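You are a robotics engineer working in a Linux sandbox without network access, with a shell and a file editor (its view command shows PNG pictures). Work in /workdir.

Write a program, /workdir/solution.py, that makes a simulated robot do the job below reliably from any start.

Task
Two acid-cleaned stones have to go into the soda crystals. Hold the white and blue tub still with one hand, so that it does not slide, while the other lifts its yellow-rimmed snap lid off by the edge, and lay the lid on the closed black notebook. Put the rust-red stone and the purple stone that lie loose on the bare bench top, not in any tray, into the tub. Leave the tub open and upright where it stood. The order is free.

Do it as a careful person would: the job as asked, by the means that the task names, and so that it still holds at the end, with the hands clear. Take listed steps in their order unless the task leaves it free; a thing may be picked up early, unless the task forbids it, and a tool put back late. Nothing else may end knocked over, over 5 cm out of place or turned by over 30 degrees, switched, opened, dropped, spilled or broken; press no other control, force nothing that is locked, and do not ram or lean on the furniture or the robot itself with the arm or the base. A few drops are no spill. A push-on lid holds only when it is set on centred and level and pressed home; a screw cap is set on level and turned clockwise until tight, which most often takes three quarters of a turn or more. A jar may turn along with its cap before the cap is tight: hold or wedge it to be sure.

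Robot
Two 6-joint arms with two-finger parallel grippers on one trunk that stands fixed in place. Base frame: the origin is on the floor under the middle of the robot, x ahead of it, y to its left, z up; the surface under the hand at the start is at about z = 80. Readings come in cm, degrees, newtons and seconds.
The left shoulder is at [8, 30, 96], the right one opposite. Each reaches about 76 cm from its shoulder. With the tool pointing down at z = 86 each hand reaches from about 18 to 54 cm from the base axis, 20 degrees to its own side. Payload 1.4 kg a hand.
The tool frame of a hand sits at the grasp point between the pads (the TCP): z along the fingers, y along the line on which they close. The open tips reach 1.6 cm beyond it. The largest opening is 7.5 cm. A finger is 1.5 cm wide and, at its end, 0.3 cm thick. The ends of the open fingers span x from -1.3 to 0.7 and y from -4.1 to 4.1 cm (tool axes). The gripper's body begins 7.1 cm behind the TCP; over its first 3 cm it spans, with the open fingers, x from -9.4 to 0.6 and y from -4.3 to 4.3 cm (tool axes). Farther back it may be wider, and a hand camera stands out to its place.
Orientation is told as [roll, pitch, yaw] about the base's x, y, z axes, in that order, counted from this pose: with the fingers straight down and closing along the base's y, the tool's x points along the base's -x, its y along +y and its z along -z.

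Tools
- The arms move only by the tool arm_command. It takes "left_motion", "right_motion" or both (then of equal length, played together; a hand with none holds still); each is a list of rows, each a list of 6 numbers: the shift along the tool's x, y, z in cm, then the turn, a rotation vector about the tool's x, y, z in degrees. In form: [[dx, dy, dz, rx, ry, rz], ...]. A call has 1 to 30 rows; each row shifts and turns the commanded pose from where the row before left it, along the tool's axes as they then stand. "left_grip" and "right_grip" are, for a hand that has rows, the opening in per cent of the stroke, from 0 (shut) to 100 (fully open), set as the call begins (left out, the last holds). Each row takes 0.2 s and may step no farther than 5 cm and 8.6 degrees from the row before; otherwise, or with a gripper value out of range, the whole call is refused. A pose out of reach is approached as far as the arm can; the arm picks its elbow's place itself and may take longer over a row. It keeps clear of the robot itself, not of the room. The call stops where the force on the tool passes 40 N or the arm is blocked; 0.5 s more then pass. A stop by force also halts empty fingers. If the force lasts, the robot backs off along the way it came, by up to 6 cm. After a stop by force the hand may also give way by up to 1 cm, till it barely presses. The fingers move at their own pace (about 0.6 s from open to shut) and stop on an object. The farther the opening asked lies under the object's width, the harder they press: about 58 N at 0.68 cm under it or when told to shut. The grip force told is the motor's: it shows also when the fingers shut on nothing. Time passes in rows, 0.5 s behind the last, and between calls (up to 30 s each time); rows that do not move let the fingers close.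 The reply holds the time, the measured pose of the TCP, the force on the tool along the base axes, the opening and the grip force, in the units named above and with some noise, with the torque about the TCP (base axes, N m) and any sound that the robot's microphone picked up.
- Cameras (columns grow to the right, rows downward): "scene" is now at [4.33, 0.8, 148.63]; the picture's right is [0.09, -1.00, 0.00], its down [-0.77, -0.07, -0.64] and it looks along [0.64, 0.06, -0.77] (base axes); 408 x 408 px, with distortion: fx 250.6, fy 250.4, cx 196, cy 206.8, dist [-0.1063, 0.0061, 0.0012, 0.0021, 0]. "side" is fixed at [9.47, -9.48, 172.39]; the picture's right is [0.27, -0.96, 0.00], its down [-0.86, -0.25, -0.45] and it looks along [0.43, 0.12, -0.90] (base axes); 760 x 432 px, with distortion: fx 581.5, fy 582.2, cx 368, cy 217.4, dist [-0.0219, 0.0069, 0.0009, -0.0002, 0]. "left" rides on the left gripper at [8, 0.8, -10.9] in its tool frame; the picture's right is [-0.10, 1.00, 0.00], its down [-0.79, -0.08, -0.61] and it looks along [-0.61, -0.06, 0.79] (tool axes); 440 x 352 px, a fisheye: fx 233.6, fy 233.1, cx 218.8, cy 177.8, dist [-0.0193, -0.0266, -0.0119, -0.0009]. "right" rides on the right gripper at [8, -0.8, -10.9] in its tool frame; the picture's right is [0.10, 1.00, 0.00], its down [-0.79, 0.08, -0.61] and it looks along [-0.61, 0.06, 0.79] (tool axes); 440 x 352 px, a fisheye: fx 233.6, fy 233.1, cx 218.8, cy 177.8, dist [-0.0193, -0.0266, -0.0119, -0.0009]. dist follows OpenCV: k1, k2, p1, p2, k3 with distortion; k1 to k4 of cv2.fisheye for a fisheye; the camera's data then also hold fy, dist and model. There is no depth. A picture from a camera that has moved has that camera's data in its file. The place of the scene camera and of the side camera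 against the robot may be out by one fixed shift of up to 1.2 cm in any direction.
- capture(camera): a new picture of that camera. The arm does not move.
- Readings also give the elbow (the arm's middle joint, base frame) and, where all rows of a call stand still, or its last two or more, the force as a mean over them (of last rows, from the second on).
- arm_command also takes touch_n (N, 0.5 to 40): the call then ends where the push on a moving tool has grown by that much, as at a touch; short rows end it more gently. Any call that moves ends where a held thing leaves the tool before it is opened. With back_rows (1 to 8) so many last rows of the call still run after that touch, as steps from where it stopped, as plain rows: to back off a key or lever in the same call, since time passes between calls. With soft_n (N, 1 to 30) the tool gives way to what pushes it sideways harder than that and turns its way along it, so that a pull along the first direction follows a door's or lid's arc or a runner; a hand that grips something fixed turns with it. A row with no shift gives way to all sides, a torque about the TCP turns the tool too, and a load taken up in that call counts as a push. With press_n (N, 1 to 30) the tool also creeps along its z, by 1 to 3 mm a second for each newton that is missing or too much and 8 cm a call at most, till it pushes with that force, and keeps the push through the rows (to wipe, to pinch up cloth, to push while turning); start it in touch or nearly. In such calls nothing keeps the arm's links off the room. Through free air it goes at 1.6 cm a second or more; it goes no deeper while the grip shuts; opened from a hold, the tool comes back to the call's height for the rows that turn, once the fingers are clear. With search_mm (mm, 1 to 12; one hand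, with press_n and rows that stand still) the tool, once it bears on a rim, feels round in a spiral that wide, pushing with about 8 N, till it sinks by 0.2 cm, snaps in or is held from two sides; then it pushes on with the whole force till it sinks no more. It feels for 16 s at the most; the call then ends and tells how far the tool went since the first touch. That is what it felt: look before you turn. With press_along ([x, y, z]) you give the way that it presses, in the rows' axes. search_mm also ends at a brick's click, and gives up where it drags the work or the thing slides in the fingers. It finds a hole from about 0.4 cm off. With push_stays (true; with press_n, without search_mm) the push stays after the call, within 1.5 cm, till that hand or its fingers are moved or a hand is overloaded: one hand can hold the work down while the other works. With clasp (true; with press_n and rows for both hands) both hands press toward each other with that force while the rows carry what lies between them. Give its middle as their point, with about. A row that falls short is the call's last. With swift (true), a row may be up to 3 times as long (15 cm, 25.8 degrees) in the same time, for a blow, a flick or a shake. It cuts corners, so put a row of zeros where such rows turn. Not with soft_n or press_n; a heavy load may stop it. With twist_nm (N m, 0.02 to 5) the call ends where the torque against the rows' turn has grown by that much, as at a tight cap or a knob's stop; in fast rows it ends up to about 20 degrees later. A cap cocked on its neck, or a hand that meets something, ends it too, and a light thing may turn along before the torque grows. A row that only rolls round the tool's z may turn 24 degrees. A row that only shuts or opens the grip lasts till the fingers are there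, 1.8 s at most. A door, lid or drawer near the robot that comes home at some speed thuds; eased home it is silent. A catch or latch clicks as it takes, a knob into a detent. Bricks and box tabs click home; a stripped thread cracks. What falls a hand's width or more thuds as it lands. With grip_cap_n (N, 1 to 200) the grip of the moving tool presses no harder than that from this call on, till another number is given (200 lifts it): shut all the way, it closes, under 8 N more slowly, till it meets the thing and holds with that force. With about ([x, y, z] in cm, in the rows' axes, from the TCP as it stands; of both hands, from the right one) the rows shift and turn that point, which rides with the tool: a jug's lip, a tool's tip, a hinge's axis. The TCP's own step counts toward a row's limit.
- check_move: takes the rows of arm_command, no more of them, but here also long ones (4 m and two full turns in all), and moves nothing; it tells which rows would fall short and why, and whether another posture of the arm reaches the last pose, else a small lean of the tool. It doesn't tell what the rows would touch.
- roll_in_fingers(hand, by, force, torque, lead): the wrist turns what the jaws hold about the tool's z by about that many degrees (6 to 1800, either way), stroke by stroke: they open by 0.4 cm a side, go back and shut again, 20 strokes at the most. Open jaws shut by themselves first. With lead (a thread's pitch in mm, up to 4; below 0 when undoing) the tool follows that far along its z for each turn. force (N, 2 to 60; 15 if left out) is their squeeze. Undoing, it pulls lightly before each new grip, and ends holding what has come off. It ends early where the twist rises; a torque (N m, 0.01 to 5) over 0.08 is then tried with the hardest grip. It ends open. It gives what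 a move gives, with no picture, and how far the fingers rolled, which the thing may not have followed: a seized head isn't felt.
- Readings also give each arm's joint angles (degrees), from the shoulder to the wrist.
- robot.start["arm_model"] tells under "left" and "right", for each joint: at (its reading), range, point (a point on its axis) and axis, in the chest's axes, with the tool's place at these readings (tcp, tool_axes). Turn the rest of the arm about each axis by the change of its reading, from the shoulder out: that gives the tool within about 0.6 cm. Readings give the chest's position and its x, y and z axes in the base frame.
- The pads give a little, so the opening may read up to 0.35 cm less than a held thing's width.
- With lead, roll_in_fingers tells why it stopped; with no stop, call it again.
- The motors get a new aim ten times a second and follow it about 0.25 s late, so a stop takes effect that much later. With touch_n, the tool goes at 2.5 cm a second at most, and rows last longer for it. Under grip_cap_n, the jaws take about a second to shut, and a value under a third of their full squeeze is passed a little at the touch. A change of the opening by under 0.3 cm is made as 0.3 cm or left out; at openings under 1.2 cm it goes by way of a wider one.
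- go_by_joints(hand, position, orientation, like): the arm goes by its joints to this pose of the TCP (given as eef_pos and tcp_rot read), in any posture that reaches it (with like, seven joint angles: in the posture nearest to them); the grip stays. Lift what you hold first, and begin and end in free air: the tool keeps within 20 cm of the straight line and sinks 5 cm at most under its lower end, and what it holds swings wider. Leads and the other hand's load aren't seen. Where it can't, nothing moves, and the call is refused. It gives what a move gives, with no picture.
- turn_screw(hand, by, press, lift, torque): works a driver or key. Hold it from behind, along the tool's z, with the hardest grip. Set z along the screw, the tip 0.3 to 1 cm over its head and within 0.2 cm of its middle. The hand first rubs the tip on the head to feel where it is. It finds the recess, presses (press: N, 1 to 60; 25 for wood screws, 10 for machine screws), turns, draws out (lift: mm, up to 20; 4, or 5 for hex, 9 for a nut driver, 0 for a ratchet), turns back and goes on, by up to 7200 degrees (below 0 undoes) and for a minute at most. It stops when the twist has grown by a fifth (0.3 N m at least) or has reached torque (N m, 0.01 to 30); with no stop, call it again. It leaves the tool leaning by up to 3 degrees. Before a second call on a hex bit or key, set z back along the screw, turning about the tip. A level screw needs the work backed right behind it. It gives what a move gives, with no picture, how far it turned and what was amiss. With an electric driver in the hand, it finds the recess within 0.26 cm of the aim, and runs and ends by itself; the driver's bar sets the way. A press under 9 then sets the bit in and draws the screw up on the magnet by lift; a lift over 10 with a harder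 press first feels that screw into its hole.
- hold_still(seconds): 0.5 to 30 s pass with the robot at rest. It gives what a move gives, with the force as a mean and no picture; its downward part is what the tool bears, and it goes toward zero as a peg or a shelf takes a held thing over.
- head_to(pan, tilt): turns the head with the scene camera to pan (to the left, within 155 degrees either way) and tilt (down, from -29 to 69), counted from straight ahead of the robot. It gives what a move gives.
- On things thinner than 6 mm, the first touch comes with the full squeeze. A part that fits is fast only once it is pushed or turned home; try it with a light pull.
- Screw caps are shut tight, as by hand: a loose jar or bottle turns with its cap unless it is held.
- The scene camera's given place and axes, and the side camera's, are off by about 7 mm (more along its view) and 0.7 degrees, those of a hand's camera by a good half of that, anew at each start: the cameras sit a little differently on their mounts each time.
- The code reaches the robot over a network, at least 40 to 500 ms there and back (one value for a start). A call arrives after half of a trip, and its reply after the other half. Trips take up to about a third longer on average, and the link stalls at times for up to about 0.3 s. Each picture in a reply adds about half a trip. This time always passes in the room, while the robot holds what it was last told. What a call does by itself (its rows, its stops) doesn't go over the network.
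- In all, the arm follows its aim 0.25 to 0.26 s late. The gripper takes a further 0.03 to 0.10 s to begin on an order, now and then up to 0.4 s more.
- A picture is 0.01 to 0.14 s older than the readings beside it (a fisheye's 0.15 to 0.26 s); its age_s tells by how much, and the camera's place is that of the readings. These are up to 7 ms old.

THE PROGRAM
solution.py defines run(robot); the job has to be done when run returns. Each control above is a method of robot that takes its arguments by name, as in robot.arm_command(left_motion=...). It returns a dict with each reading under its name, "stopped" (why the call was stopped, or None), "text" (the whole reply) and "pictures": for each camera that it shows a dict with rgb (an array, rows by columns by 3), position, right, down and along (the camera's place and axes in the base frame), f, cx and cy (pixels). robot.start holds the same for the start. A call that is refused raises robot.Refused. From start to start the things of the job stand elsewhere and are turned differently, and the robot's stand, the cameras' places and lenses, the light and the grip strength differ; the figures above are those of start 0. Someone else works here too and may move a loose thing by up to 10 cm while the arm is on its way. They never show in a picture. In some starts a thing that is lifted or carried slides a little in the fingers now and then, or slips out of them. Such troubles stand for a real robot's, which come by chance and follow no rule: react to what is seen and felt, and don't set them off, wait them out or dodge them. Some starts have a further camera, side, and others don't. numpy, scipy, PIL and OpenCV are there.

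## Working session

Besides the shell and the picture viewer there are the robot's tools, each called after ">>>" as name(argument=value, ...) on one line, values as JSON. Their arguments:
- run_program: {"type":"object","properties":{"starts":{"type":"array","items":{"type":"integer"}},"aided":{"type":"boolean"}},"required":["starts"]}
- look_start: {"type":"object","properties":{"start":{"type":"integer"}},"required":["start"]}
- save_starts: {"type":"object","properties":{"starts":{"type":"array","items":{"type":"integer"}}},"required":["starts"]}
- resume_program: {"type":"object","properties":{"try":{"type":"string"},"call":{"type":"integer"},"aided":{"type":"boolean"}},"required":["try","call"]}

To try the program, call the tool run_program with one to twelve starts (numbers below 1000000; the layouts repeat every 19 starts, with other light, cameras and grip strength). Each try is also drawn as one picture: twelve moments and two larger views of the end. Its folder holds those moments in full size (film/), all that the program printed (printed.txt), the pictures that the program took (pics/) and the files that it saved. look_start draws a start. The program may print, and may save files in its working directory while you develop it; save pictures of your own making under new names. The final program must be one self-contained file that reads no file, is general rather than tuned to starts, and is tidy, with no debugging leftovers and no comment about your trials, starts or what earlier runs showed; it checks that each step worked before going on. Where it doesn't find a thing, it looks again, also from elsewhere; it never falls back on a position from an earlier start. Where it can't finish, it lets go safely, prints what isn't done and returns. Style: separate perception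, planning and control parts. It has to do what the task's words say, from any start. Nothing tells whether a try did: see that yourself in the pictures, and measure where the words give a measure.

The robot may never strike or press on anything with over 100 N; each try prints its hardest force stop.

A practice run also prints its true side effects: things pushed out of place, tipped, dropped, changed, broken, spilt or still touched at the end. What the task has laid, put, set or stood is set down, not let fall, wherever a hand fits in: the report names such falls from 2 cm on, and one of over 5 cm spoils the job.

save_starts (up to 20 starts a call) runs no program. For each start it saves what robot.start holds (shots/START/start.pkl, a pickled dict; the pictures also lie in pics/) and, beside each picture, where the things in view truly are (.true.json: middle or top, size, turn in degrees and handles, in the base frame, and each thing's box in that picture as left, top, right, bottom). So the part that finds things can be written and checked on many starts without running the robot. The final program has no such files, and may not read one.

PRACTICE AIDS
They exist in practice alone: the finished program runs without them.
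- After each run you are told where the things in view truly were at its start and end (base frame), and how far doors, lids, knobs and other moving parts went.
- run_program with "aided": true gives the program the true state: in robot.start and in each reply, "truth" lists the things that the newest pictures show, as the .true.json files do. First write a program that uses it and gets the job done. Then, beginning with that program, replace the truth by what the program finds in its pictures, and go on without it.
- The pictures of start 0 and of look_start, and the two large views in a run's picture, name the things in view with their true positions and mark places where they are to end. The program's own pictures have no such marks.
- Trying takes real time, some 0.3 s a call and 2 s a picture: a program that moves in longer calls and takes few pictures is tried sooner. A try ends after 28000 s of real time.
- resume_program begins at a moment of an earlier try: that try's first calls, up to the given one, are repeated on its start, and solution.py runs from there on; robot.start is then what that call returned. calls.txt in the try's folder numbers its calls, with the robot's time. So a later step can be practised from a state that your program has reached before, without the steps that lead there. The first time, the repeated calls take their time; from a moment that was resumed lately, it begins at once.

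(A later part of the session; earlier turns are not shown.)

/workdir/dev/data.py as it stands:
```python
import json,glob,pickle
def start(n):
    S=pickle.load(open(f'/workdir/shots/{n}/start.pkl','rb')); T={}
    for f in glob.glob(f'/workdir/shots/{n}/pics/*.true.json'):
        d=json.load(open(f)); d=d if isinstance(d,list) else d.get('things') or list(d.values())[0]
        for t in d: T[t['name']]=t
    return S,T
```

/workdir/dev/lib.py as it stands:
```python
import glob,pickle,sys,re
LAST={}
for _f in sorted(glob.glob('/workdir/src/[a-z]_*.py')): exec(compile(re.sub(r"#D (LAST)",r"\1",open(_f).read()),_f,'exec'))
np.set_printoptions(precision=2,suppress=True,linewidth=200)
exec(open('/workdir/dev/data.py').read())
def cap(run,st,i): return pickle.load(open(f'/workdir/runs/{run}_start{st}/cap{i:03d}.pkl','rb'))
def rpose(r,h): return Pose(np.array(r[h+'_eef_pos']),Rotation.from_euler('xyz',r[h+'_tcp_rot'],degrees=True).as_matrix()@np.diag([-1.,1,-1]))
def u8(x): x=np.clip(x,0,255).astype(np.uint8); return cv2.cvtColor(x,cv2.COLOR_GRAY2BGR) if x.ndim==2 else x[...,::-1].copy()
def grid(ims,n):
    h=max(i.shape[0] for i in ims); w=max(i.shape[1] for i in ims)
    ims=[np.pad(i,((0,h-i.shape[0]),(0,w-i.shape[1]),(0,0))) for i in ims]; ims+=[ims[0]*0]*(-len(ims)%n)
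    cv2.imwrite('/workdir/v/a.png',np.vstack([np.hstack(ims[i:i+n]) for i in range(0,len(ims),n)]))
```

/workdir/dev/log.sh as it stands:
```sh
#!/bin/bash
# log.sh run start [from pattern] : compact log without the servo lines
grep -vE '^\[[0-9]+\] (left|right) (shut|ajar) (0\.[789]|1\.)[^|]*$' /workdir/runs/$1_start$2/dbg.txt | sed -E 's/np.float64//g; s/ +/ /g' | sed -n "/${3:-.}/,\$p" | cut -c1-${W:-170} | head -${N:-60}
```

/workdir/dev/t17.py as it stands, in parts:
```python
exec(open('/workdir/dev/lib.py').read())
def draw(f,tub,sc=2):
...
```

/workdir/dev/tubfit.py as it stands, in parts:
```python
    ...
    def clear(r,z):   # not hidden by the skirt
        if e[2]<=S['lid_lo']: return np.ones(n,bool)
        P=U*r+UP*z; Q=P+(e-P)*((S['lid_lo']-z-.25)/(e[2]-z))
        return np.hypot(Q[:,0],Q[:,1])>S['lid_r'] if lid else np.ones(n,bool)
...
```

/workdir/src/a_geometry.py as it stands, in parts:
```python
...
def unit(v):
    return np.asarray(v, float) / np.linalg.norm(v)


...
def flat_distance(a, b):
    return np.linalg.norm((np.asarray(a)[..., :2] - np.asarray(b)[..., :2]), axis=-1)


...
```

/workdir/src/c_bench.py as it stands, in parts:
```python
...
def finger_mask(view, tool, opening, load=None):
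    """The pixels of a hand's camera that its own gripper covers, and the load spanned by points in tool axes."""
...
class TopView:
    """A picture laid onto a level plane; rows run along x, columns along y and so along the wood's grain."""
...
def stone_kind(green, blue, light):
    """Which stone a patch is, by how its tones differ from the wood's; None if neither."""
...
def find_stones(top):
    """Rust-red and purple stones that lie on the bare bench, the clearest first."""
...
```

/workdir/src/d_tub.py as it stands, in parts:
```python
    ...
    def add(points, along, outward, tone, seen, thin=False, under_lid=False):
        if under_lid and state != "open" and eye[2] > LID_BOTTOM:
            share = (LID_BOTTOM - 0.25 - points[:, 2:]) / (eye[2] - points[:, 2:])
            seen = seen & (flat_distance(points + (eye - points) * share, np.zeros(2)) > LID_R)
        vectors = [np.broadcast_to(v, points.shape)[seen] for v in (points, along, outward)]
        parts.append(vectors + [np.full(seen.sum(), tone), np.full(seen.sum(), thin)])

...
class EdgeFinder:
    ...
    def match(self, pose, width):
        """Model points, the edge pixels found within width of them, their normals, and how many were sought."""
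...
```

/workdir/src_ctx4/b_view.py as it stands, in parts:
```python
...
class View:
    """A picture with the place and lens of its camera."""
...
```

```bash
cd /workdir && for s in 2 3 4 5; do echo == $s; N=42 dev/log.sh 035 $s | grep -vE 'notebook|camera error|Opening'; done
```

```text
== 2
[2] scene 0.96 foot [44.47 1.78] nb [48.25 32. ] lid None rust [ 58.67 -18.93] 0.96 purp [61.35 5.47] 0.87 purp [ 73.5 -22.14] 0.86 rust [ 68.31 -40.11] 0.59 
[8] right shut 0.94 foot [43.66 1.1 80.6 ] tilt [-2.85 -1.99] tcp [ 0.19 -6.05 8.64] | T[43.1 0.0 85.4]/0 L[43.1 0.0 90.6]/0
[9] right shut 0.93 foot [43.62 1.23 80.6 ] tilt [-2.75 -2.01] tcp [ 0.19 -6.06 8.66] | T[43.1 0.1 85.4]/0 L[43.1 0.1 90.6]/0
[10] right shut 0.94 foot [43.61 1.48 80.57] tilt [-2.53 -2.01] tcp [ 0.17 -6.06 8.78] | T[43.1 0.3 85.4]/0 L[43.1 0.3 90.6]/0
[13] left shut 0.94 foot [43.89 -0.66 79.94] tilt [-1.42 0.34] tcp [-0.65 10.61 8.68] | T[43.1 0.4 85.4]/0 L[43.1 0.4 90.6]/0
[15] left shut 0.96 foot [43.78 -0.73 80.15] tilt [-1.44 0.59] tcp [-0.33 7.29 9.07] | T[43.1 0.3 85.4]/0 L[43.1 0.3 90.6]/0
[16] left shut 0.95 foot [43.57 -1.03 80.24] tilt [-1.58 0.78] tcp [-0.2 7.2 9.07] | T[43.1 0.4 85.4]/0 L[43.1 0.4 90.6]/0
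[16] thumb w0.19 phi91 gap-0.00 h8.82 lean7.7 [-0. 13. 0.] [ -2. -12. 2.] 
[16] heard: pop | T[43.0 0.4 85.4]/0 L[43.0 0.3 90.8]/1
[16] pried heard: pop 15 1.60 
[17] left ajar 0.94 foot [44.06 -0.48 80.04] tilt [-1.46 0.47] tcp [0.22 9.08 9.65] | T[43.2 0.4 85.4]/0 L[43.2 0.4 90.7]/0
[21] left ajar 0.91 foot [44.02 -0.84 80.18] tilt [-1.55 0.78] tcp [-2.26 6.86 11.62] | T[43.2 0.3 85.4]/0
[22] pinched 0.84 | T[43.4 0.0 85.4]/0 L[43.4 0.0 90.8]/1
[23] right ajar 0.95 foot [43.97 1.21 80.57] tilt [-2.79 -2.11] tcp [ 0.14 -6.06 8.6 ] | L[43.3 -0.6 93.0]/3
[24] lifted 0.84 | L[42.5 1.8 96.1]/3
[27] low | T[43.4 0.1 85.4]/0 L[47.1 29.5 82.0]/2
[28] scene 0.79 foot [44.48 0.94] nb [47.5 31. ] lid [47.5 30.75 82.15] rust [ 58.1 -20.18] 0.94 purp [ 72.74 -23.45] 0.86 purp [71.59 58.39] 0.85 | L[46.9 29.6 81.8]/0 N
[28] pick rust-red stone right az11/dip68 7.50 5.00 direct 
[29] right near [ 58.1 -20.18 81.4 ] rust [ 57.17 -21.3 ] 0.98 
[30] right near [ 57.17 -21.3 81.4 ] rust [ 57.25 -21.4 ] 0.98 purp [ 50.59 -32.01] 0.82 
[30] touch 79.83 [(0.23), (0.63), (0.64), (0.84), (0.21), (0.03)] [1. 2. 5.] 
[31] at stone [ 0.01 -0.05 0.03] 
[32] held 3.15 3.12 | J[56.5 -21.4 82.8]/7
[32] release 4.90 [0.33 0.27 5.5 ] az39/dip66 | J[51.3 -22.2 95.6]/16
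[33] right open 0.94 foot [43.8 0.55 79.77] tilt [-0.11 0.44] tcp [-5.68 -4.91 17.64] | J[38.0 -4.2 96.7]/16
[34] right open 0.99 foot [43.94 0.2 79.88] tilt [ 0.11 -0.15] tcp [ 0.25 0.58 15.01] | J[44.0 0.8 94.1]/8
[35] right open 0.98 foot [44.03 0.13 79.87] tilt [ 0.19 -0.33] tcp [ 0.17 0.57 14.43] | J[44.0 0.8 93.5]/8
[35] HELD [ 0.02 -0.15 1.06] 
[36] right open 0.78 foot [44.08 0.18 79.96] tilt [ 0.45 -0.13] tcp [0.24 0.34 5.86] | J[44.1 0.6 85.0]/9
[36] in [-0.09 0.07 0.36] 3.12 
[37] out | T[43.5 0.3 85.4]/0 J[44.2 0.6 83.2]/8
[38] scene 0.75 foot [44.57 1.21] nb [47.25 30.75] lid [47.5 30.75 82.15] purp [71.55 58.13] 0.86 purp [ 72.75 -23.37] 0.85 | J[44.2 0.6 83.1]/9
[38] TROUBLE the stones lie out of reach 
[39] scene 0.76 foot [44.59 1.21] nb [47.5 30.75] lid [47.5 30.75 82.15] purp [ 73.01 -23.6 ] 0.87 purp [72.71 57.72] 0.62 
[39] pick purple stone right az5/dip41 7.50 2.71 direct 
[40] right near [ 73.01 -23.6 81.4 ] rust [ 82.18 -33.35] 0.71 
[40] TROUBLE the purple stone isn't where it was seen 
== 3
[2] scene 0.99 foot [42.69 14.47] nb [50.75 34.75] lid None rust [48.3 -0.86] 0.99 purp [65.98 -2.78] 0.99 rust [ 83.11 -34.88] 0.83 purp [ 66.99 -38.71] 0.66 
[7] right shut 0.94 foot [43.76 14.83 79.71] tilt [ 2.64 -0.17] tcp [ 0.65 -6.48 8.64] | T[43.8 14.5 85.4]/0 L[43.8 14.5 90.6]/0
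[8] right shut 0.91 foot [43.81 15.11 79.68] tilt [2.38 0.07] tcp [ 0.24 -6.13 8.33] | T[43.9 14.8 85.4]/0 L[43.9 14.8 90.6]/0
[14] thumb w0.15 phi93 gap0.10 h8.80 lean7.0 [ 0. 15. 1.] [ -4. -16. 2.] 
[14] pried 15 2.30 | T[43.9 14.8 85.5]/2 L[44.0 14.7 90.8]/2
[15] left shut 0.99 foot [45.23 14.28 79.41] tilt [-0.96 0.59] tcp [-0.44 9.22 9.44] | T[44.2 14.7 85.4]/0 L[44.2 14.7 90.6]/0
[23] left shut 0.99 foot [44.95 13.76 79.6 ] tilt [-0.87 -1.18] tcp [-0.32 7.28 9.27] | T[44.1 14.7 85.5]/2 L[44.2 14.5 90.8]/2
[23] thumb w0.18 phi92 gap0.06 h9.09 lean8.2 [ 0. 18. -1.] [ 0. -20. 4.] 
[23] heard: pop | L[44.1 14.4 90.9]/2
[23] pried heard: pop 22 0.90 
[24] left ajar 1.00 foot [45.42 14.14 79.38] tilt [-1.03 0.51] tcp [-0.27 9.08 9.59] | T[44.3 14.6 85.4]/0 L[44.3 14.6 90.7]/0
[27] left ajar 1.00 foot [45.28 13.86 79.58] tilt [-0.95 0.89] tcp [-2.59 6.71 11.93] | L[44.3 14.6 90.8]/1
[28] left ajar 1.00 foot [45.3 13.85 79.56] tilt [-0.9 0.82] tcp [-2.5 6.76 11.62] | L[44.4 14.6 90.7]/0
[29] pinched 0.85 | T[44.6 14.3 85.4]/0 L[44.6 14.3 90.8]/1
[30] right ajar 0.88 foot [44.58 14.67 79.7 ] tilt [ 2.4 -0.32] tcp [ 0.06 -6. 7.91] | L[44.4 13.9 93.5]/2
[31] lifted 0.85 | L[43.6 16.4 95.7]/3
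[34] low | L[51.9 34.5 82.0]/2
[35] scene 0.80 foot [45.56 14.77] nb [52.5 35. ] lid [52.5 35.25 82.15] rust [50.11 -0.67] 1.00 purp [67.58 -2.65] 0.97 rust [ 71.58 -37.86] 0.77 | L[51.7 34.6 81.8]/0 N
[35] pick rust-red stone left az-35/dip68 7.50 5.00 direct 
[36] left near [50.11 -0.67 81.4 ] rust [49. -0.9] 0.85 
[37] left near [49. -0.9 81.4] 
[37] TROUBLE the rust-red stone isn't where it was seen 
[38] scene 0.81 foot [45.57 14.76] nb [52.5 35. ] lid [52.5 35. 82.15] rust [50.13 -0.75] 1.00 purp [67.77 -2.59] 0.97 rust [ 71.54 -37.94] 0.75 rust [ 46.52 -37.29] 0.68
[38] pick rust-red stone left az-35/dip68 7.50 5.00 direct 
[39] left near [50.13 -0.75 81.4 ] rust [49.07 -0.85] 0.85 
[40] left near [49.07 -0.85 81.4 ] 
[40] TROUBLE the rust-red stone isn't where it was seen 
[41] scene 0.81 foot [45.57 14.76] nb [52.5 35. ] lid [52.5 35. 82.15] rust [50.09 -0.7 ] 1.00 purp [67.65 -2.66] 0.96 rust [ 71.45 -37.83] 0.77 rust [ 45.93 -36.8 ] 0.70
[41] pick rust-red stone left az-35/dip68 7.50 5.00 direct 
[42] left near [50.09 -0.7 81.4 ] rust [49.07 -0.88] 0.85 
[43] left near [49.07 -0.88 81.4 ] 
[43] TROUBLE the rust-red stone isn't where it was seen 
[44] scene 0.79 foot [45.56 14.76] nb [52.5 35. ] lid [52.5 35. 82.15] rust [50.3 -0.66] 1.00 purp [67.77 -2.65] 0.96 rust [ 71.73 -38.02] 0.71 rust [ 45.7 -37.26] 0.61 
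[44] pick rust-red stone left az-35/dip68 7.50 4.92 direct 
[45] left near [50.3 -0.66 81.4 ] rust [49.03 -0.84] 0.82 
[46] left near [49.03 -0.84 81.4 ] 
[46] TROUBLE the rust-red stone isn't where it was seen 
== 4
[2] scene 0.95 foot [54.02 17.27] nb [47.75 35. ] lid None purp [65.52 -7.45] 0.95 rust [44.03 -9. ] 0.88 
[7] right shut 0.94 foot [53.17 18.08 81.08] tilt [-3.12 -2.43] tcp [-0.16 -6.1 8.36] | T[53.1 16.9 85.4]/0 L[53.1 16.9 90.6]/0
[15] thumb w0.1 phi92 gap-0.01 h8.81 lean6.7 [ 1. 14. -1.] [ -1. -14. 3.] 
[15] heard: pop | T[53.1 16.9 85.4]/1 L[53.1 16.8 90.8]/1
[15] pried heard: pop 15 1.95 
[16] left ajar 1.00 foot [55.17 16.22 78.76] tilt [2.41 0.46] tcp [-0.15 9.17 9.66] | T[53.4 16.9 85.4]/0 L[53.3 16.9 90.7]/0
[20] left ajar 0.95 foot [54.68 15.91 78.85] tilt [2.55 0.08] tcp [-2.41 6.76 11.81] | L[53.3 16.8 90.8]/0
[21] left ajar 0.95 foot [54.65 15.95 78.86] tilt [2.61 0.01] tcp [-2.47 6.72 11.62] | L[53.3 16.8 90.7]/0
[22] left ajar 0.95 foot [54.68 15.95 78.9 ] tilt [2.5 0.15] tcp [-2.24 6.74 11.38] | L[53.4 16.8 90.7]/0
[22] pinched 0.89 | T[53.5 16.8 85.5]/2 L[53.6 16.6 90.9]/3
[23] right ajar 0.92 foot [53.66 17.75 81.09] tilt [-3.53 -2.56] tcp [-0.28 -5.98 8.15] | T[53.5 16.7 85.4]/0 L[53.4 16.3 92.9]/4
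[24] lifted 0.89 | L[52.6 18.6 95.1]/4
[27] low | L[46.4 34.0 82.3]/5
[28] scene 0.76 foot [54.73 17.05] nb [48. 34.75] lid [47. 34.25 82.15] purp [65.7 -7.55] 0.94 rust [44.28 -9.2 ] 0.89 purp [80.93 9.45] 0.75 | L[46.4 34.1 81.8]/0
[28] pick rust-red stone left az-46/dip68 7.50 5.00 direct 
[29] left near [44.28 -9.2 81.4 ] rust [43.04 -7.27] 0.91 rust [34.15 -9.3 ] 0.91 
[30] left near [43.04 -7.27 81.4 ] 
[30] TROUBLE the rust-red stone isn't where it was seen 
[31] scene 0.75 foot [54.73 17.05] nb [48. 34.75] lid [47. 34.25 82.15] purp [65.7 -7.54] 0.92 rust [44.15 -9.17] 0.90 purp [80.87 9.46] 0.76 
[31] pick rust-red stone left az-46/dip68 7.50 5.00 direct 
[32] left near [44.15 -9.17 81.4 ] rust [34.25 -9.35] 0.92 rust [43.09 -7.33] 0.92 
[33] left near [43.09 -7.33 81.4 ] 
[33] TROUBLE the rust-red stone isn't where it was seen 
[34] scene 0.76 foot [54.73 17.04] nb [48. 34.75] lid [47. 34.25 82.15] purp [65.7 -7.52] 0.90 rust [44.25 -9.15] 0.85 
[34] pick rust-red stone left az-46/dip68 7.50 5.00 direct 
[35] left near [44.25 -9.15 81.4 ] rust [43.13 -7.37] 0.91 rust [34.1 -9.19] 0.88 
[36] left near [43.13 -7.37 81.4 ] 
[36] TROUBLE the rust-red stone isn't where it was seen 
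[37] scene 0.77 foot [54.73 17.05] nb [48. 34.75] lid [47.25 34.25 82.15] purp [65.7 -7.57] 0.92 rust [44.18 -9.13] 0.89 purp [80.5 9.34] 0.72 
[37] pick rust-red stone left az-46/dip68 7.50 5.00 direct 
[38] left near [44.18 -9.13 81.4 ] rust [43.09 -7.31] 0.92 rust [34.16 -9.32] 0.90 
[39] left near [43.09 -7.31 81.4 ] 
[39] TROUBLE the rust-red stone isn't where it was seen 
[40] scene 0.77 foot [54.72 17.04] nb [48. 34.75] lid [47.25 34.25 82.15] purp [65.7 -7.49] 0.89 rust [44.16 -9.18] 0.85 
[40] pick rust-red stone left az-46/dip68 7.50 5.00 direct 
[41] left near [44.16 -9.18 81.4 ] rust [43.06 -7.37] 0.92 rust [34.34 -9.38] 0.91 
[42] left near [43.06 -7.37 81.4 ] 
== 5
[2] scene 0.96 foot [51.97 12.25] nb [53.25 35.75] lid None purp [ 66.55 -14.65] 0.99 rust [58.92 -2.27] 0.94 
[7] right shut 0.90 foot [49.48 12.71 81.13] tilt [-0.09 -1.12] tcp [ 0.57 -6.49 9.25] | T[50.2 11.2 85.4]/0 L[50.2 11.2 90.6]/0
[8] right shut 0.84 foot [49.49 13.05 81.13] tilt [ 0.12 -1.63] tcp [ 0.23 -6.12 9.09] | T[50.2 11.5 85.4]/0 L[50.2 11.5 90.6]/0
[9] right shut 0.84 foot [49.55 13.24 81.13] tilt [ 0.12 -1.54] tcp [ 0.22 -6.07 8.38] | T[50.2 11.7 85.4]/0 L[50.2 11.7 90.6]/0
[14] left shut 0.97 foot [49.95 11.37 80.45] tilt [-1.58 1. ] tcp [-0.41 7.28 9.12] | T[50.3 11.7 85.4]/0 L[50.3 11.7 90.6]/0
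[15] left shut 0.99 foot [49.68 10.9 80.47] tilt [-1.64 1.14] tcp [-0.31 7.24 9.11] | T[50.2 11.7 85.4]/0 L[50.2 11.7 90.6]/0
[15] thumb w0.1 phi92 gap0.04 h8.91 lean7.3 [-1. 13. 1.] [ -1. -14. 3.] 
[15] heard: pop | L[50.2 11.6 90.8]/0
[15] pried heard: pop 15 1.60 
[16] left ajar 1.00 foot [50.11 11.6 80.46] tilt [-1.63 1.03] tcp [-0.36 8.89 9.28] | T[50.4 11.7 85.4]/0 L[50.3 11.7 90.7]/0
[20] left ajar 0.98 foot [50.19 11.25 80.55] tilt [-1.65 1.14] tcp [-2.57 6.73 11.83] | T[50.4 11.6 85.4]/0 L[50.4 11.6 90.8]/0
[21] left ajar 0.98 foot [50.25 11.25 80.54] tilt [-1.64 1.16] tcp [-2.42 6.76 11.6 ] | L[50.4 11.6 90.7]/0
[21] pinched 0.84 | T[50.6 11.5 85.5]/2 L[50.6 11.3 90.9]/2
[22] right ajar 0.90 foot [49.94 13.06 81.19] tilt [-0.04 -2.07] tcp [ 0.18 -6.02 8.06] | T[50.6 11.5 85.4]/0 L[50.4 11.0 93.3]/3
[23] lifted 0.84 | L[49.5 13.3 95.8]/3
[26] low | L[52.0 34.5 82.0]/3
[27] scene 0.74 foot [50.47 12.86] nb [51. 36.] lid [51.25 36. 82.15] rust [56.74 -2.18] 1.00 purp [ 64.4 -14.43] 0.99 purp [83.54 11.03] 0.65 | L[51.9 34.5 81.8]/0 N[51.
[27] pick rust-red stone left az-12/dip52 7.50 3.71 direct 
[28] left near [56.74 -2.18 81.4 ] 
[28] TROUBLE the rust-red stone isn't where it was seen 
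[29] scene 0.77 foot [50.47 12.84] nb [51. 36.] lid [51.25 36.25 82.15] purp [ 64.41 -14.44] 1.00 rust [56.75 -2.17] 0.95 
[29] pick rust-red stone left az-12/dip52 7.50 3.71 direct 
[30] left near [56.75 -2.17 81.4 ] 
[30] TROUBLE the rust-red stone isn't where it was seen 
[31] scene 0.77 foot [50.47 12.85] nb [51. 36.] lid [51.25 36. 82.15] purp [ 64.28 -14.43] 1.00 rust [56.44 -2.16] 0.95 
[31] pick rust-red stone left az-23/dip60 7.50 4.36 direct 
[32] left near [56.44 -2.16 81.4 ] rust [ 66.34 -17.45] 0.96 rust [57.9 -4.94] 0.81 
[32] left hand out of reach, approached as far as the arm can: row 8 (row 8: the arm can't take that pose from this posture; short by 0.4 cm and 0.0 degrees) 
[33] left near [57.9 -4.94 81.4 ] 
[33] TROUBLE the rust-red stone isn't where it was seen 
[33] left hand out of reach, approached as far as the arm can: row 2 (row 2: the arm can't take that pose from this posture; short by 2.1 cm and 0.0 degrees) 
[34] scene 0.76 foot [50.46 12.85] nb [51. 36.] lid [51.25 36. 82.15] purp [ 64.23 -14.43] 1.00 rust [56.76 -2.08] 0.99 
[34] pick rust-red stone left az-12/dip52 7.50 3.71 direct 
[35] left near [56.76 -2.08 81.4 ] 
[35] TROUBLE the rust-red stone isn't where it was seen 
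[36] scene 0.77 foot [50.47 12.85] nb [51. 36.] lid [51.25 36.25 82.15] purp [ 64.34 -14.48] 0.99 rust [56.49 -2.19] 0.98 rust [ 71.28 -36.83] 0.73 
[36] pick rust-red stone left az-23/dip60 7.50 4.36 direct 
```

```bash
cd /workdir && cat > dev/multi.py <<'E'
# multi.py cols scale run:start:i ...
exec(open('/workdir/dev/lib.py').read())
cols,sc=int(sys.argv[1]),float(sys.argv[2]); ims=[]
for a in sys.argv[3:]:
    run,st,i,*crop=a.split(':'); C=cap(run,st,int(i)); im=u8(np.asarray(C['pic']['rgb']))
    if crop: c=list(map(int,crop[0].split(','))); im=im[c[1]:c[3],c[0]:c[2]]; im=cv2.resize(im,None,fx=440/im.shape[1],fy=440/im.shape[1],interpolation=cv2.INTER_CUBIC)
    im=cv2.resize(im,None,fx=sc,fy=sc,interpolation=cv2.INTER_CUBIC if sc>1 else cv2.INTER_AREA); cv2.putText(im,f"s{st} {i} {C['cam']}",(4,14),0,.5,(0,255,0),1); ims.append(im)
grid(ims,cols)
E
python3 dev/multi.py 3 1.1 035:3:36 035:3:37 035:4:29 035:4:30 035:5:28 035:5:32 035:2:30 035:2:37 035:2:38:100,100,330,284
```

```text
(no output)
```

View /workdir/v/a.png

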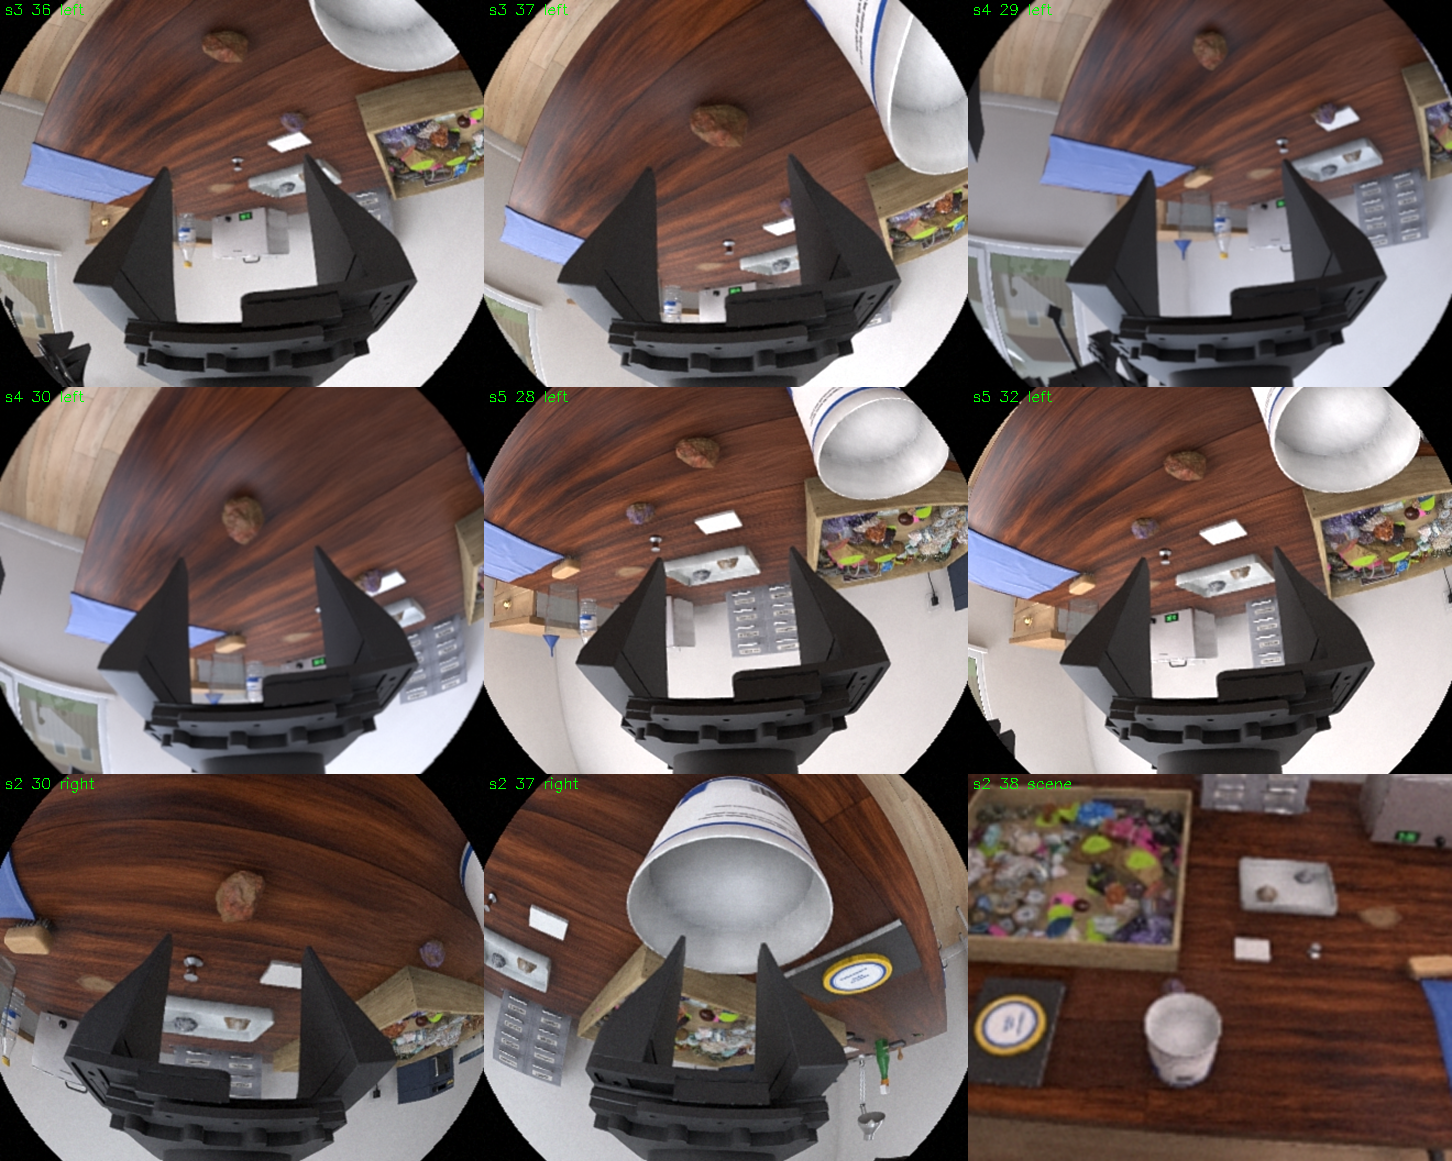

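```bash
cd /workdir && cat dev/data.py; cat > dev/t18.py <<'E'
exec(open('/workdir/dev/lib.py').read())
import os
def log_caps(run,st):
    out=[]
    for l in open(f'runs/{run}_start{st}/dbg.txt'):
        m=re.match(r'\[(\d+)\] (left|right) near \[([^\]]*)\]',l)
        if m: out.append((int(m[1]),m[2],np.array(m[3].split(),float)))
    return out
if __name__=='__main__':
  for st in range(1,7):
    seen=set()
    for i,side,near in log_caps('035',st):
        C=cap('035',st,i); P=rpose(C['r'],side); key=(side,tuple(np.round(P.p/3)))
        if key in seen: continue
        seen.add(key)
        v=View(C['pic']); hid=finger_mask(v,P,C['r'][side+'_gripper_width'])
        LAST.clear(); top=TopView(v,81.4,near,(12,15),.15,hid); find_stones(top)
        T={t['name'][12]:np.array(t['centre']) for t in C['truth'] if t['name'].startswith('field-found')}
        for place,val,area,t in LAST.get('tones',[]):
            lab=next((k for k,c in T.items() if flat_distance(c,place)<4),'-')
            print(st,i,side,f'z{P.p[2]:.0f}',lab,place[:2],f'{val:.2f} a{area:.0f}',np.array(t),stone_kind(*t))
E
python3 dev/t18.py
```

```text
import json,glob,pickle
def start(n):
    S=pickle.load(open(f'/workdir/shots/{n}/start.pkl','rb')); T={}
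    for f in glob.glob(f'/workdir/shots/{n}/pics/*.true.json'):
        d=json.load(open(f)); d=d if isinstance(d,list) else d.get('things') or list(d.values())[0]
        for t in d: T[t['name']]=t
    return S,T
1 28 left z97 j [54.51 -1.62] 0.93 a17 [ 0.09 -0.05  0.31] rust-red stone
1 28 left z97 - [47.68  3.25] 0.72 a7 [-0.11 -0.13 -0.05] None
1 29 left z89 j [54.36 -1.63] 0.92 a15 [ 0.07 -0.07  0.31] rust-red stone
1 29 left z89 - [46.16  1.88] 0.67 a17 [-0.17 -0.22 -0.11] None
1 29 left z89 - [44.09 -6.53] 0.61 a6 [0.15 0.13 0.3 ] purple stone
1 33 left z97 j [54.95 -0.22] 0.95 a17 [ 0.08 -0.05  0.3 ] rust-red stone
1 33 left z97 - [ 43.44 -11.17] 0.76 a7 [0.31 0.2  0.38] purple stone
1 33 left z97 - [47.47  4.23] 0.71 a7 [-0.11 -0.13 -0.04] None
1 34 left z89 j [54.63 -0.26] 0.95 a16 [ 0.07 -0.06  0.34] rust-red stone
1 34 left z89 - [46.5   2.39] 0.70 a17 [-0.15 -0.19 -0.09] None
1 38 left z97 j [55.42  1.15] 0.94 a18 [ 0.09 -0.05  0.31] rust-red stone
1 38 left z97 - [ 43.69 -10.17] 0.65 a6 [0.31 0.21 0.39] purple stone
1 38 left z97 - [47.55  4.63] 0.61 a6 [-0.1  -0.12 -0.02] None
1 39 left z89 j [55.08  1.27] 0.94 a17 [ 0.07 -0.06  0.29] rust-red stone
1 39 left z89 - [46.59  3.33] 0.71 a17 [-0.15 -0.19 -0.08] None
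1 43 right z97 j [55.78  3.05] 0.97 a19 [ 0.15 -0.02  0.48] rust-red stone
1 43 right z97 - [45.91 16.87] 0.84 a12 [-0.03 -0.02  0.03] None
1 44 right z88 j [55.84  3.1 ] 0.95 a20 [ 0.12 -0.06  0.39] rust-red stone
1 48 left z97 j [53.89  2.58] 0.93 a17 [ 0.09 -0.04  0.34] rust-red stone
1 48 left z97 - [46.83  6.97] 0.81 a11 [-0.13 -0.19  0.01] None
1 49 left z88 j [53.55  2.79] 0.95 a16 [ 0.07 -0.06  0.3 ] rust-red stone
1 49 left z88 - [45.59  5.08] 0.60 a15 [-0.17 -0.24 -0.11] None
1 49 left z88 - [45.67  6.53] 0.49 a14 [-0.19 -0.29 -0.12] None
1 53 left z97 j [54.7   3.47] 0.95 a17 [ 0.08 -0.05  0.28] rust-red stone
1 53 left z97 - [46.94  7.98] 0.73 a9 [-0.12 -0.16  0.04] None
1 54 left z88 j [54.36  3.8 ] 0.94 a17 [ 0.05 -0.08  0.18] rust-red stone
1 54 left z88 - [46.9   7.75] 0.64 a18 [-0.18 -0.27 -0.09] None
1 54 left z88 - [46.64  6.7 ] 0.53 a18 [-0.17 -0.24 -0.07] None
2 29 right z97 j [ 56.25 -21.77] 0.98 a14 [0.15 0.02 0.46] rust-red stone
2 30 right z89 j [ 56.58 -21.86] 0.98 a14 [0.15 0.01 0.48] rust-red stone
2 40 right z97 - [ 80.27 -32.82] 0.75 a16 [ 0.04  0.06 -0.  ] None
2 40 right z97 - [ 80.24 -37.12] 0.67 a16 [0.25 0.03 0.51] None
3 36 left z97 j [47.66 -0.04] 0.84 a18 [ 0.06 -0.08 -0.02] rust-red stone
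3 36 left z97 - [47.16  5.31] 0.60 a6 [-0.01 -0.   -0.22] None
3 37 left z88 j [48.39 -0.21] 0.82 a15 [ 0.02 -0.14 -0.09] None
3 37 left z88 - [41.04  4.02] 0.69 a17 [-0.18 -0.24 -0.23] None
3 37 left z88 - [40.71  3.43] 0.42 a17 [-0.18 -0.24 -0.21] None
3 40 left z88 j [48.17 -0.23] 0.79 a16 [ 0.03 -0.12 -0.13] None
3 40 left z88 - [41.17  3.97] 0.67 a18 [-0.18 -0.24 -0.24] None
3 40 left z88 - [59.89  5.51] 0.65 a6 [ 0.01 -0.01  0.14] None
3 40 left z88 - [48.64 -5.36] 0.58 a6 [ 0.01  0.04 -0.15] None
3 40 left z88 - [40.26  2.59] 0.50 a16 [-0.17 -0.21 -0.19] None
3 46 left z89 j [48.2  -0.21] 0.82 a16 [ 0.03 -0.12 -0.08] None
3 46 left z89 - [41.3   3.95] 0.66 a17 [-0.17 -0.23 -0.23] None
3 46 left z89 - [39.83  1.62] 0.48 a17 [-0.13 -0.14 -0.16] None
4 29 left z96 j [43.26 -6.49] 0.91 a16 [ 0.07 -0.07  0.02] rust-red stone
4 29 left z96 - [34.27 -7.78] 0.90 a8 [ 0.07  0.09 -0.03] rust-red stone
4 29 left z96 - [43.01 -1.29] 0.74 a9 [-0.   -0.   -0.09] None
4 30 left z89 j [43.49 -7.35] 0.92 a15 [ 0.03 -0.11  0.04] None
4 30 left z89 - [38.12  0.35] 0.72 a16 [-0.16 -0.16 -0.26] None
4 30 left z89 - [ 31.82 -20.24] 0.64 a6 [0.34 0.11 0.8 ] None
4 30 left z89 - [35.03 -3.64] 0.62 a19 [-0.08 -0.03 -0.16] None
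4 33 left z88 j [43.48 -7.35] 0.89 a15 [ 0.04 -0.11  0.03] None
4 33 left z88 - [37.93  0.54] 0.71 a17 [-0.17 -0.17 -0.28] None
4 33 left z88 - [ 31.83 -20.17] 0.62 a5 [0.34 0.11 0.81] None
4 33 left z88 - [35.57 -2.01] 0.59 a19 [-0.13 -0.09 -0.23] None
4 33 left z88 - [34.84 -4.38] 0.55 a18 [-0.05  0.   -0.13] None
4 33 left z88 j [ 42.56 -12.63] 0.55 a5 [-0.01  0.02 -0.07] None
4 56 right z97 f [63.76 -7.87] 0.93 a13 [0.27 0.27 0.38] purple stone
4 56 right z97 - [63.54  6.67] 0.52 a9 [0.28 0.   0.2 ] None
4 56 right z97 - [68.51  6.43] 0.52 a10 [ 0.15 -0.09 -0.02] rust-red stone
4 57 right z88 f [64.04 -7.72] 0.98 a16 [0.2  0.22 0.25] purple stone
4 57 right z88 - [62.97  6.58] 0.62 a14 [ 0.23 -0.05  0.05] None
4 57 right z88 - [72.72  6.81] 0.49 a11 [ 0.19 -0.06  0.05] rust-red stone
4 57 right z88 - [69.03  6.37] 0.49 a16 [ 0.16 -0.09 -0.02] rust-red stone
5 28 left z97 f [ 65.32 -16.14] 0.91 a11 [0.18 0.12 0.04] None
5 28 left z97 j [57.09 -3.79] 0.79 a10 [ 0.09 -0.09 -0.08] None
5 33 left z88 - [67.2  7.9] 0.80 a23 [ 0.15 -0.11 -0.16] None
5 33 left z88 j [57.2  -3.96] 0.73 a9 [ 0.06 -0.15 -0.23] None
5 33 left z88 - [49.23 -1.33] 0.56 a5 [-0.12 -0.11 -0.29] None
5 33 left z88 - [66.01  7.91] 0.42 a22 [ 0.09 -0.13 -0.22] None
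5 38 left z89 - [67.21  7.87] 0.81 a22 [ 0.15 -0.11 -0.15] None
5 38 left z89 j [57.18 -3.96] 0.75 a10 [ 0.06 -0.14 -0.21] None
5 38 left z89 - [65.95  7.85] 0.45 a21 [ 0.1  -0.13 -0.21] None
6 156 left z97 j [60.76 -0.4 ] 0.82 a18 [ 0.09 -0.07  0.18] rust-red stone
6 156 left z97 - [ 47.37 -10.97] 0.76 a7 [0.21 0.17 0.37] purple stone
6 157 left z89 - [62.74  0.22] 0.73 a17 [ 0.07 -0.12  0.02] rust-red stone
6 157 left z89 - [53.21  4.1 ] 0.68 a7 [-0.12 -0.12 -0.3 ] None
6 157 left z89 - [50.15 -3.9 ] 0.53 a7 [0.05 0.08 0.18] rust-red stone
6 162 left z88 j [60.81  0.99] 0.80 a16 [ 0.08 -0.09  0.08] rust-red stone
6 162 left z88 - [52.63  4.66] 0.67 a8 [-0.12 -0.11 -0.31] None
6 162 left z88 - [49.16  0.33] 0.44 a5 [-0.08 -0.06  0.06] None
```

```bash
cd /workdir && cat > dev/t19.py <<'E'
exec(open('/workdir/dev/lib.py').read())
ims=[]
for a in sys.argv[1:]:
    run,st,i=a.split(':'); C=cap(run,st,int(i)); v=View(C['pic']); rgb=cv2.GaussianBlur(v.rgb,(0,0),1.2 if C['cam']!='scene' else .8)
    g=float(1.0); lin=(rgb/255)**g
    s=lin.max(-1); m=lin.min(-1)
    pale=(m>np.percentile(m,80))&(s<.98)&(m>.8*s); white=np.median(lin[pale]/lin[pale].mean(-1,keepdims=True),0)
    lin=lin/white
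    red=(lin[...,0]>1.35*lin[...,1])&(lin[...,0]>.1); wood=np.median(lin[red],0)
    c=wood-wood.mean(); w=unit(c); n=unit(np.cross([1,1,1],w))
    A=lin@w; B=lin@n
    print(a,white,wood*255,n)
    hue=np.degrees(np.arctan2(B,A))
    o=np.clip(128+hue*5,0,255).astype(np.uint8); o=cv2.applyColorMap(o,cv2.COLORMAP_TURBO)
    im=u8(v.rgb)
    if C['cam']=='scene': o,im=[cv2.resize(x[120:296,110:330],None,fx=2,fy=2,interpolation=cv2.INTER_CUBIC) for x in (o,im)]
    ims+=[im[:250],o[:250]]
grid(ims,4)
E
python3 dev/t19.py 035:3:37 035:4:30 035:5:28 035:2:30 035:6:157 035:1:29 035:4:57 035:4:28 035:5:27 035:3:35
```

```text
035:3:37 [1.01 0.99 1.  ] [92.71 58.2  47.55] [-0.18  0.78 -0.6 ]
035:4:30 [1.   0.98 1.02] [87.33 57.34 48.98] [-0.17  0.78 -0.61]
035:5:28 [1.02 0.99 0.99] [98.5  62.37 49.54] [-0.21  0.79 -0.58]
035:2:30 [0.99 0.99 1.02] [74.25 42.63 30.59] [-0.22  0.79 -0.57]
035:6:157 [1.06 0.99 0.95] [73.71 46.98 36.99] [-0.21  0.79 -0.57]
035:1:29 [1.03 0.98 0.99] [77.99 47.79 38.1 ] [-0.19  0.78 -0.59]
035:4:57 [1.   0.99 1.01] [90.64 54.68 40.02] [-0.23  0.79 -0.56]
035:4:28 [0.98 0.99 1.03] [74.57 42.86 30.56] [-0.22  0.79 -0.57]
035:5:27 [1.05 0.98 0.96] [76.84 44.05 30.55] [-0.23  0.79 -0.56]
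035:3:35 [1.01 1.   0.99] [86.27 50.39 35.91] [-0.23  0.79 -0.56]
```

View /workdir/v/a.png

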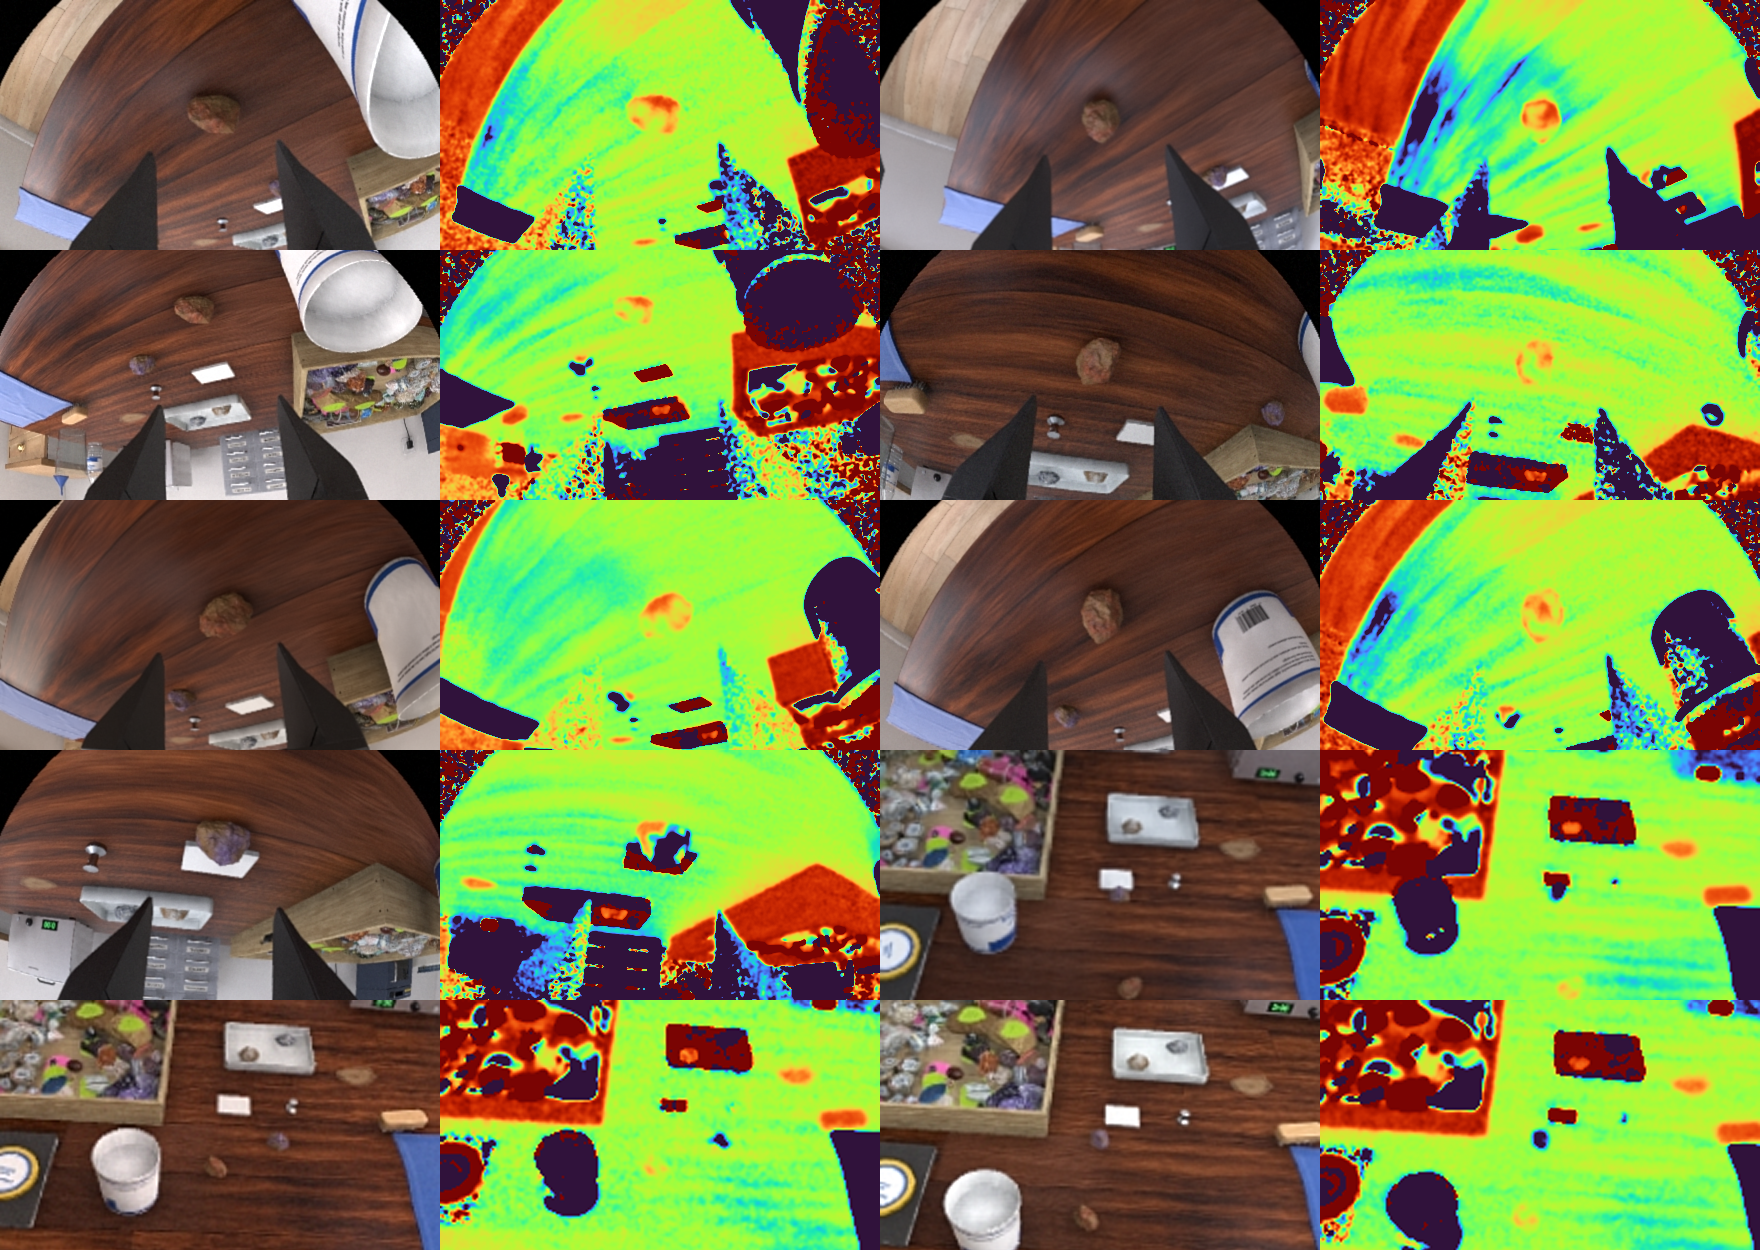

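>>> save_starts(starts=[19,20,21,22,23,24,25,26,27,28,29,30,31,32,33,34,35,36,37,38])

```text
shots/19: start.pkl, pics/000_scene.true.json, pics/000_right.true.json, pics/000_left.true.json, pics/000_side.true.json
shots/20: start.pkl, pics/000_scene.true.json, pics/000_right.true.json, pics/000_left.true.json, pics/000_side.true.json
shots/21: start.pkl, pics/000_scene.true.json, pics/000_right.true.json, pics/000_left.true.json, pics/000_side.true.json
shots/22: start.pkl, pics/000_scene.true.json, pics/000_right.true.json, pics/000_left.true.json, pics/000_side.true.json
shots/23: start.pkl, pics/000_scene.true.json, pics/000_right.true.json, pics/000_left.true.json, pics/000_side.true.json
shots/24: start.pkl, pics/000_scene.true.json, pics/000_right.true.json, pics/000_left.true.json, pics/000_side.true.json
shots/25: start.pkl, pics/000_scene.true.json, pics/000_right.true.json, pics/000_left.true.json, pics/000_side.true.json
shots/26: start.pkl, pics/000_scene.true.json, pics/000_right.true.json, pics/000_left.true.json, pics/000_side.true.json
shots/27: start.pkl, pics/000_scene.true.json, pics/000_right.true.json, pics/000_left.true.json, pics/000_side.true.json
shots/28: start.pkl, pics/000_scene.true.json, pics/000_right.true.json, pics/000_left.true.json, pics/000_side.true.json
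shots/29: start.pkl, pics/000_scene.true.json, pics/000_right.true.json, pics/000_left.true.json, pics/000_side.true.json
shots/30: start.pkl, pics/000_scene.true.json, pics/000_right.true.json, pics/000_left.true.json, pics/000_side.true.json
shots/31: start.pkl, pics/000_scene.true.json, pics/000_right.true.json, pics/000_left.true.json, pics/000_side.true.json
shots/32: start.pkl, pics/000_scene.true.json, pics/000_right.true.json, pics/000_left.true.json, pics/000_side.true.json
shots/33: start.pkl, pics/000_scene.true.json, pics/000_right.true.json, pics/000_left.true.json, pics/000_side.true.json
shots/34: start.pkl, pics/000_scene.true.json, pics/000_right.true.json, pics/000_left.true.json, pics/000_side.true.json
shots/35: start.pkl, pics/000_scene.true.json, pics/000_right.true.json, pics/000_left.true.json, pics/000_side.true.json
shots/36: start.pkl, pics/000_scene.true.json, pics/000_right.true.json, pics/000_left.true.json, pics/000_side.true.json
shots/37: start.pkl, pics/000_scene.true.json, pics/000_right.true.json, pics/000_left.true.json, pics/000_side.true.json
shots/38: start.pkl, pics/000_scene.true.json, pics/000_right.true.json, pics/000_left.true.json, pics/000_side.true.json
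```

>>> save_starts(starts=[39,40,41,42,43,44,45,46,47,48,49,50,51,52,53,54,55,56,57,58])

```text
shots/39: start.pkl, pics/000_scene.true.json, pics/000_right.true.json, pics/000_left.true.json, pics/000_side.true.json
shots/40: start.pkl, pics/000_scene.true.json, pics/000_right.true.json, pics/000_left.true.json, pics/000_side.true.json
shots/41: start.pkl, pics/000_scene.true.json, pics/000_right.true.json, pics/000_left.true.json, pics/000_side.true.json
shots/42: start.pkl, pics/000_scene.true.json, pics/000_right.true.json, pics/000_left.true.json, pics/000_side.true.json
shots/43: start.pkl, pics/000_scene.true.json, pics/000_right.true.json, pics/000_left.true.json, pics/000_side.true.json
shots/44: start.pkl, pics/000_scene.true.json, pics/000_right.true.json, pics/000_left.true.json, pics/000_side.true.json
shots/45: start.pkl, pics/000_scene.true.json, pics/000_right.true.json, pics/000_left.true.json, pics/000_side.true.json
shots/46: start.pkl, pics/000_scene.true.json, pics/000_right.true.json, pics/000_left.true.json, pics/000_side.true.json
shots/47: start.pkl, pics/000_scene.true.json, pics/000_right.true.json, pics/000_left.true.json, pics/000_side.true.json
shots/48: start.pkl, pics/000_scene.true.json, pics/000_right.true.json, pics/000_left.true.json, pics/000_side.true.json
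shots/49: start.pkl, pics/000_scene.true.json, pics/000_right.true.json, pics/000_left.true.json, pics/000_side.true.json
shots/50: start.pkl, pics/000_scene.true.json, pics/000_right.true.json, pics/000_left.true.json, pics/000_side.true.json
shots/51: start.pkl, pics/000_scene.true.json, pics/000_right.true.json, pics/000_left.true.json, pics/000_side.true.json
shots/52: start.pkl, pics/000_scene.true.json, pics/000_right.true.json, pics/000_left.true.json, pics/000_side.true.json
shots/53: start.pkl, pics/000_scene.true.json, pics/000_right.true.json, pics/000_left.true.json, pics/000_side.true.json
shots/54: start.pkl, pics/000_scene.true.json, pics/000_right.true.json, pics/000_left.true.json, pics/000_side.true.json
shots/55: start.pkl, pics/000_scene.true.json, pics/000_right.true.json, pics/000_left.true.json, pics/000_side.true.json
shots/56: start.pkl, pics/000_scene.true.json, pics/000_right.true.json, pics/000_left.true.json, pics/000_side.true.json
shots/57: start.pkl, pics/000_scene.true.json, pics/000_right.true.json, pics/000_left.true.json, pics/000_side.true.json
shots/58: start.pkl, pics/000_scene.true.json, pics/000_right.true.json, pics/000_left.true.json, pics/000_side.true.json
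```

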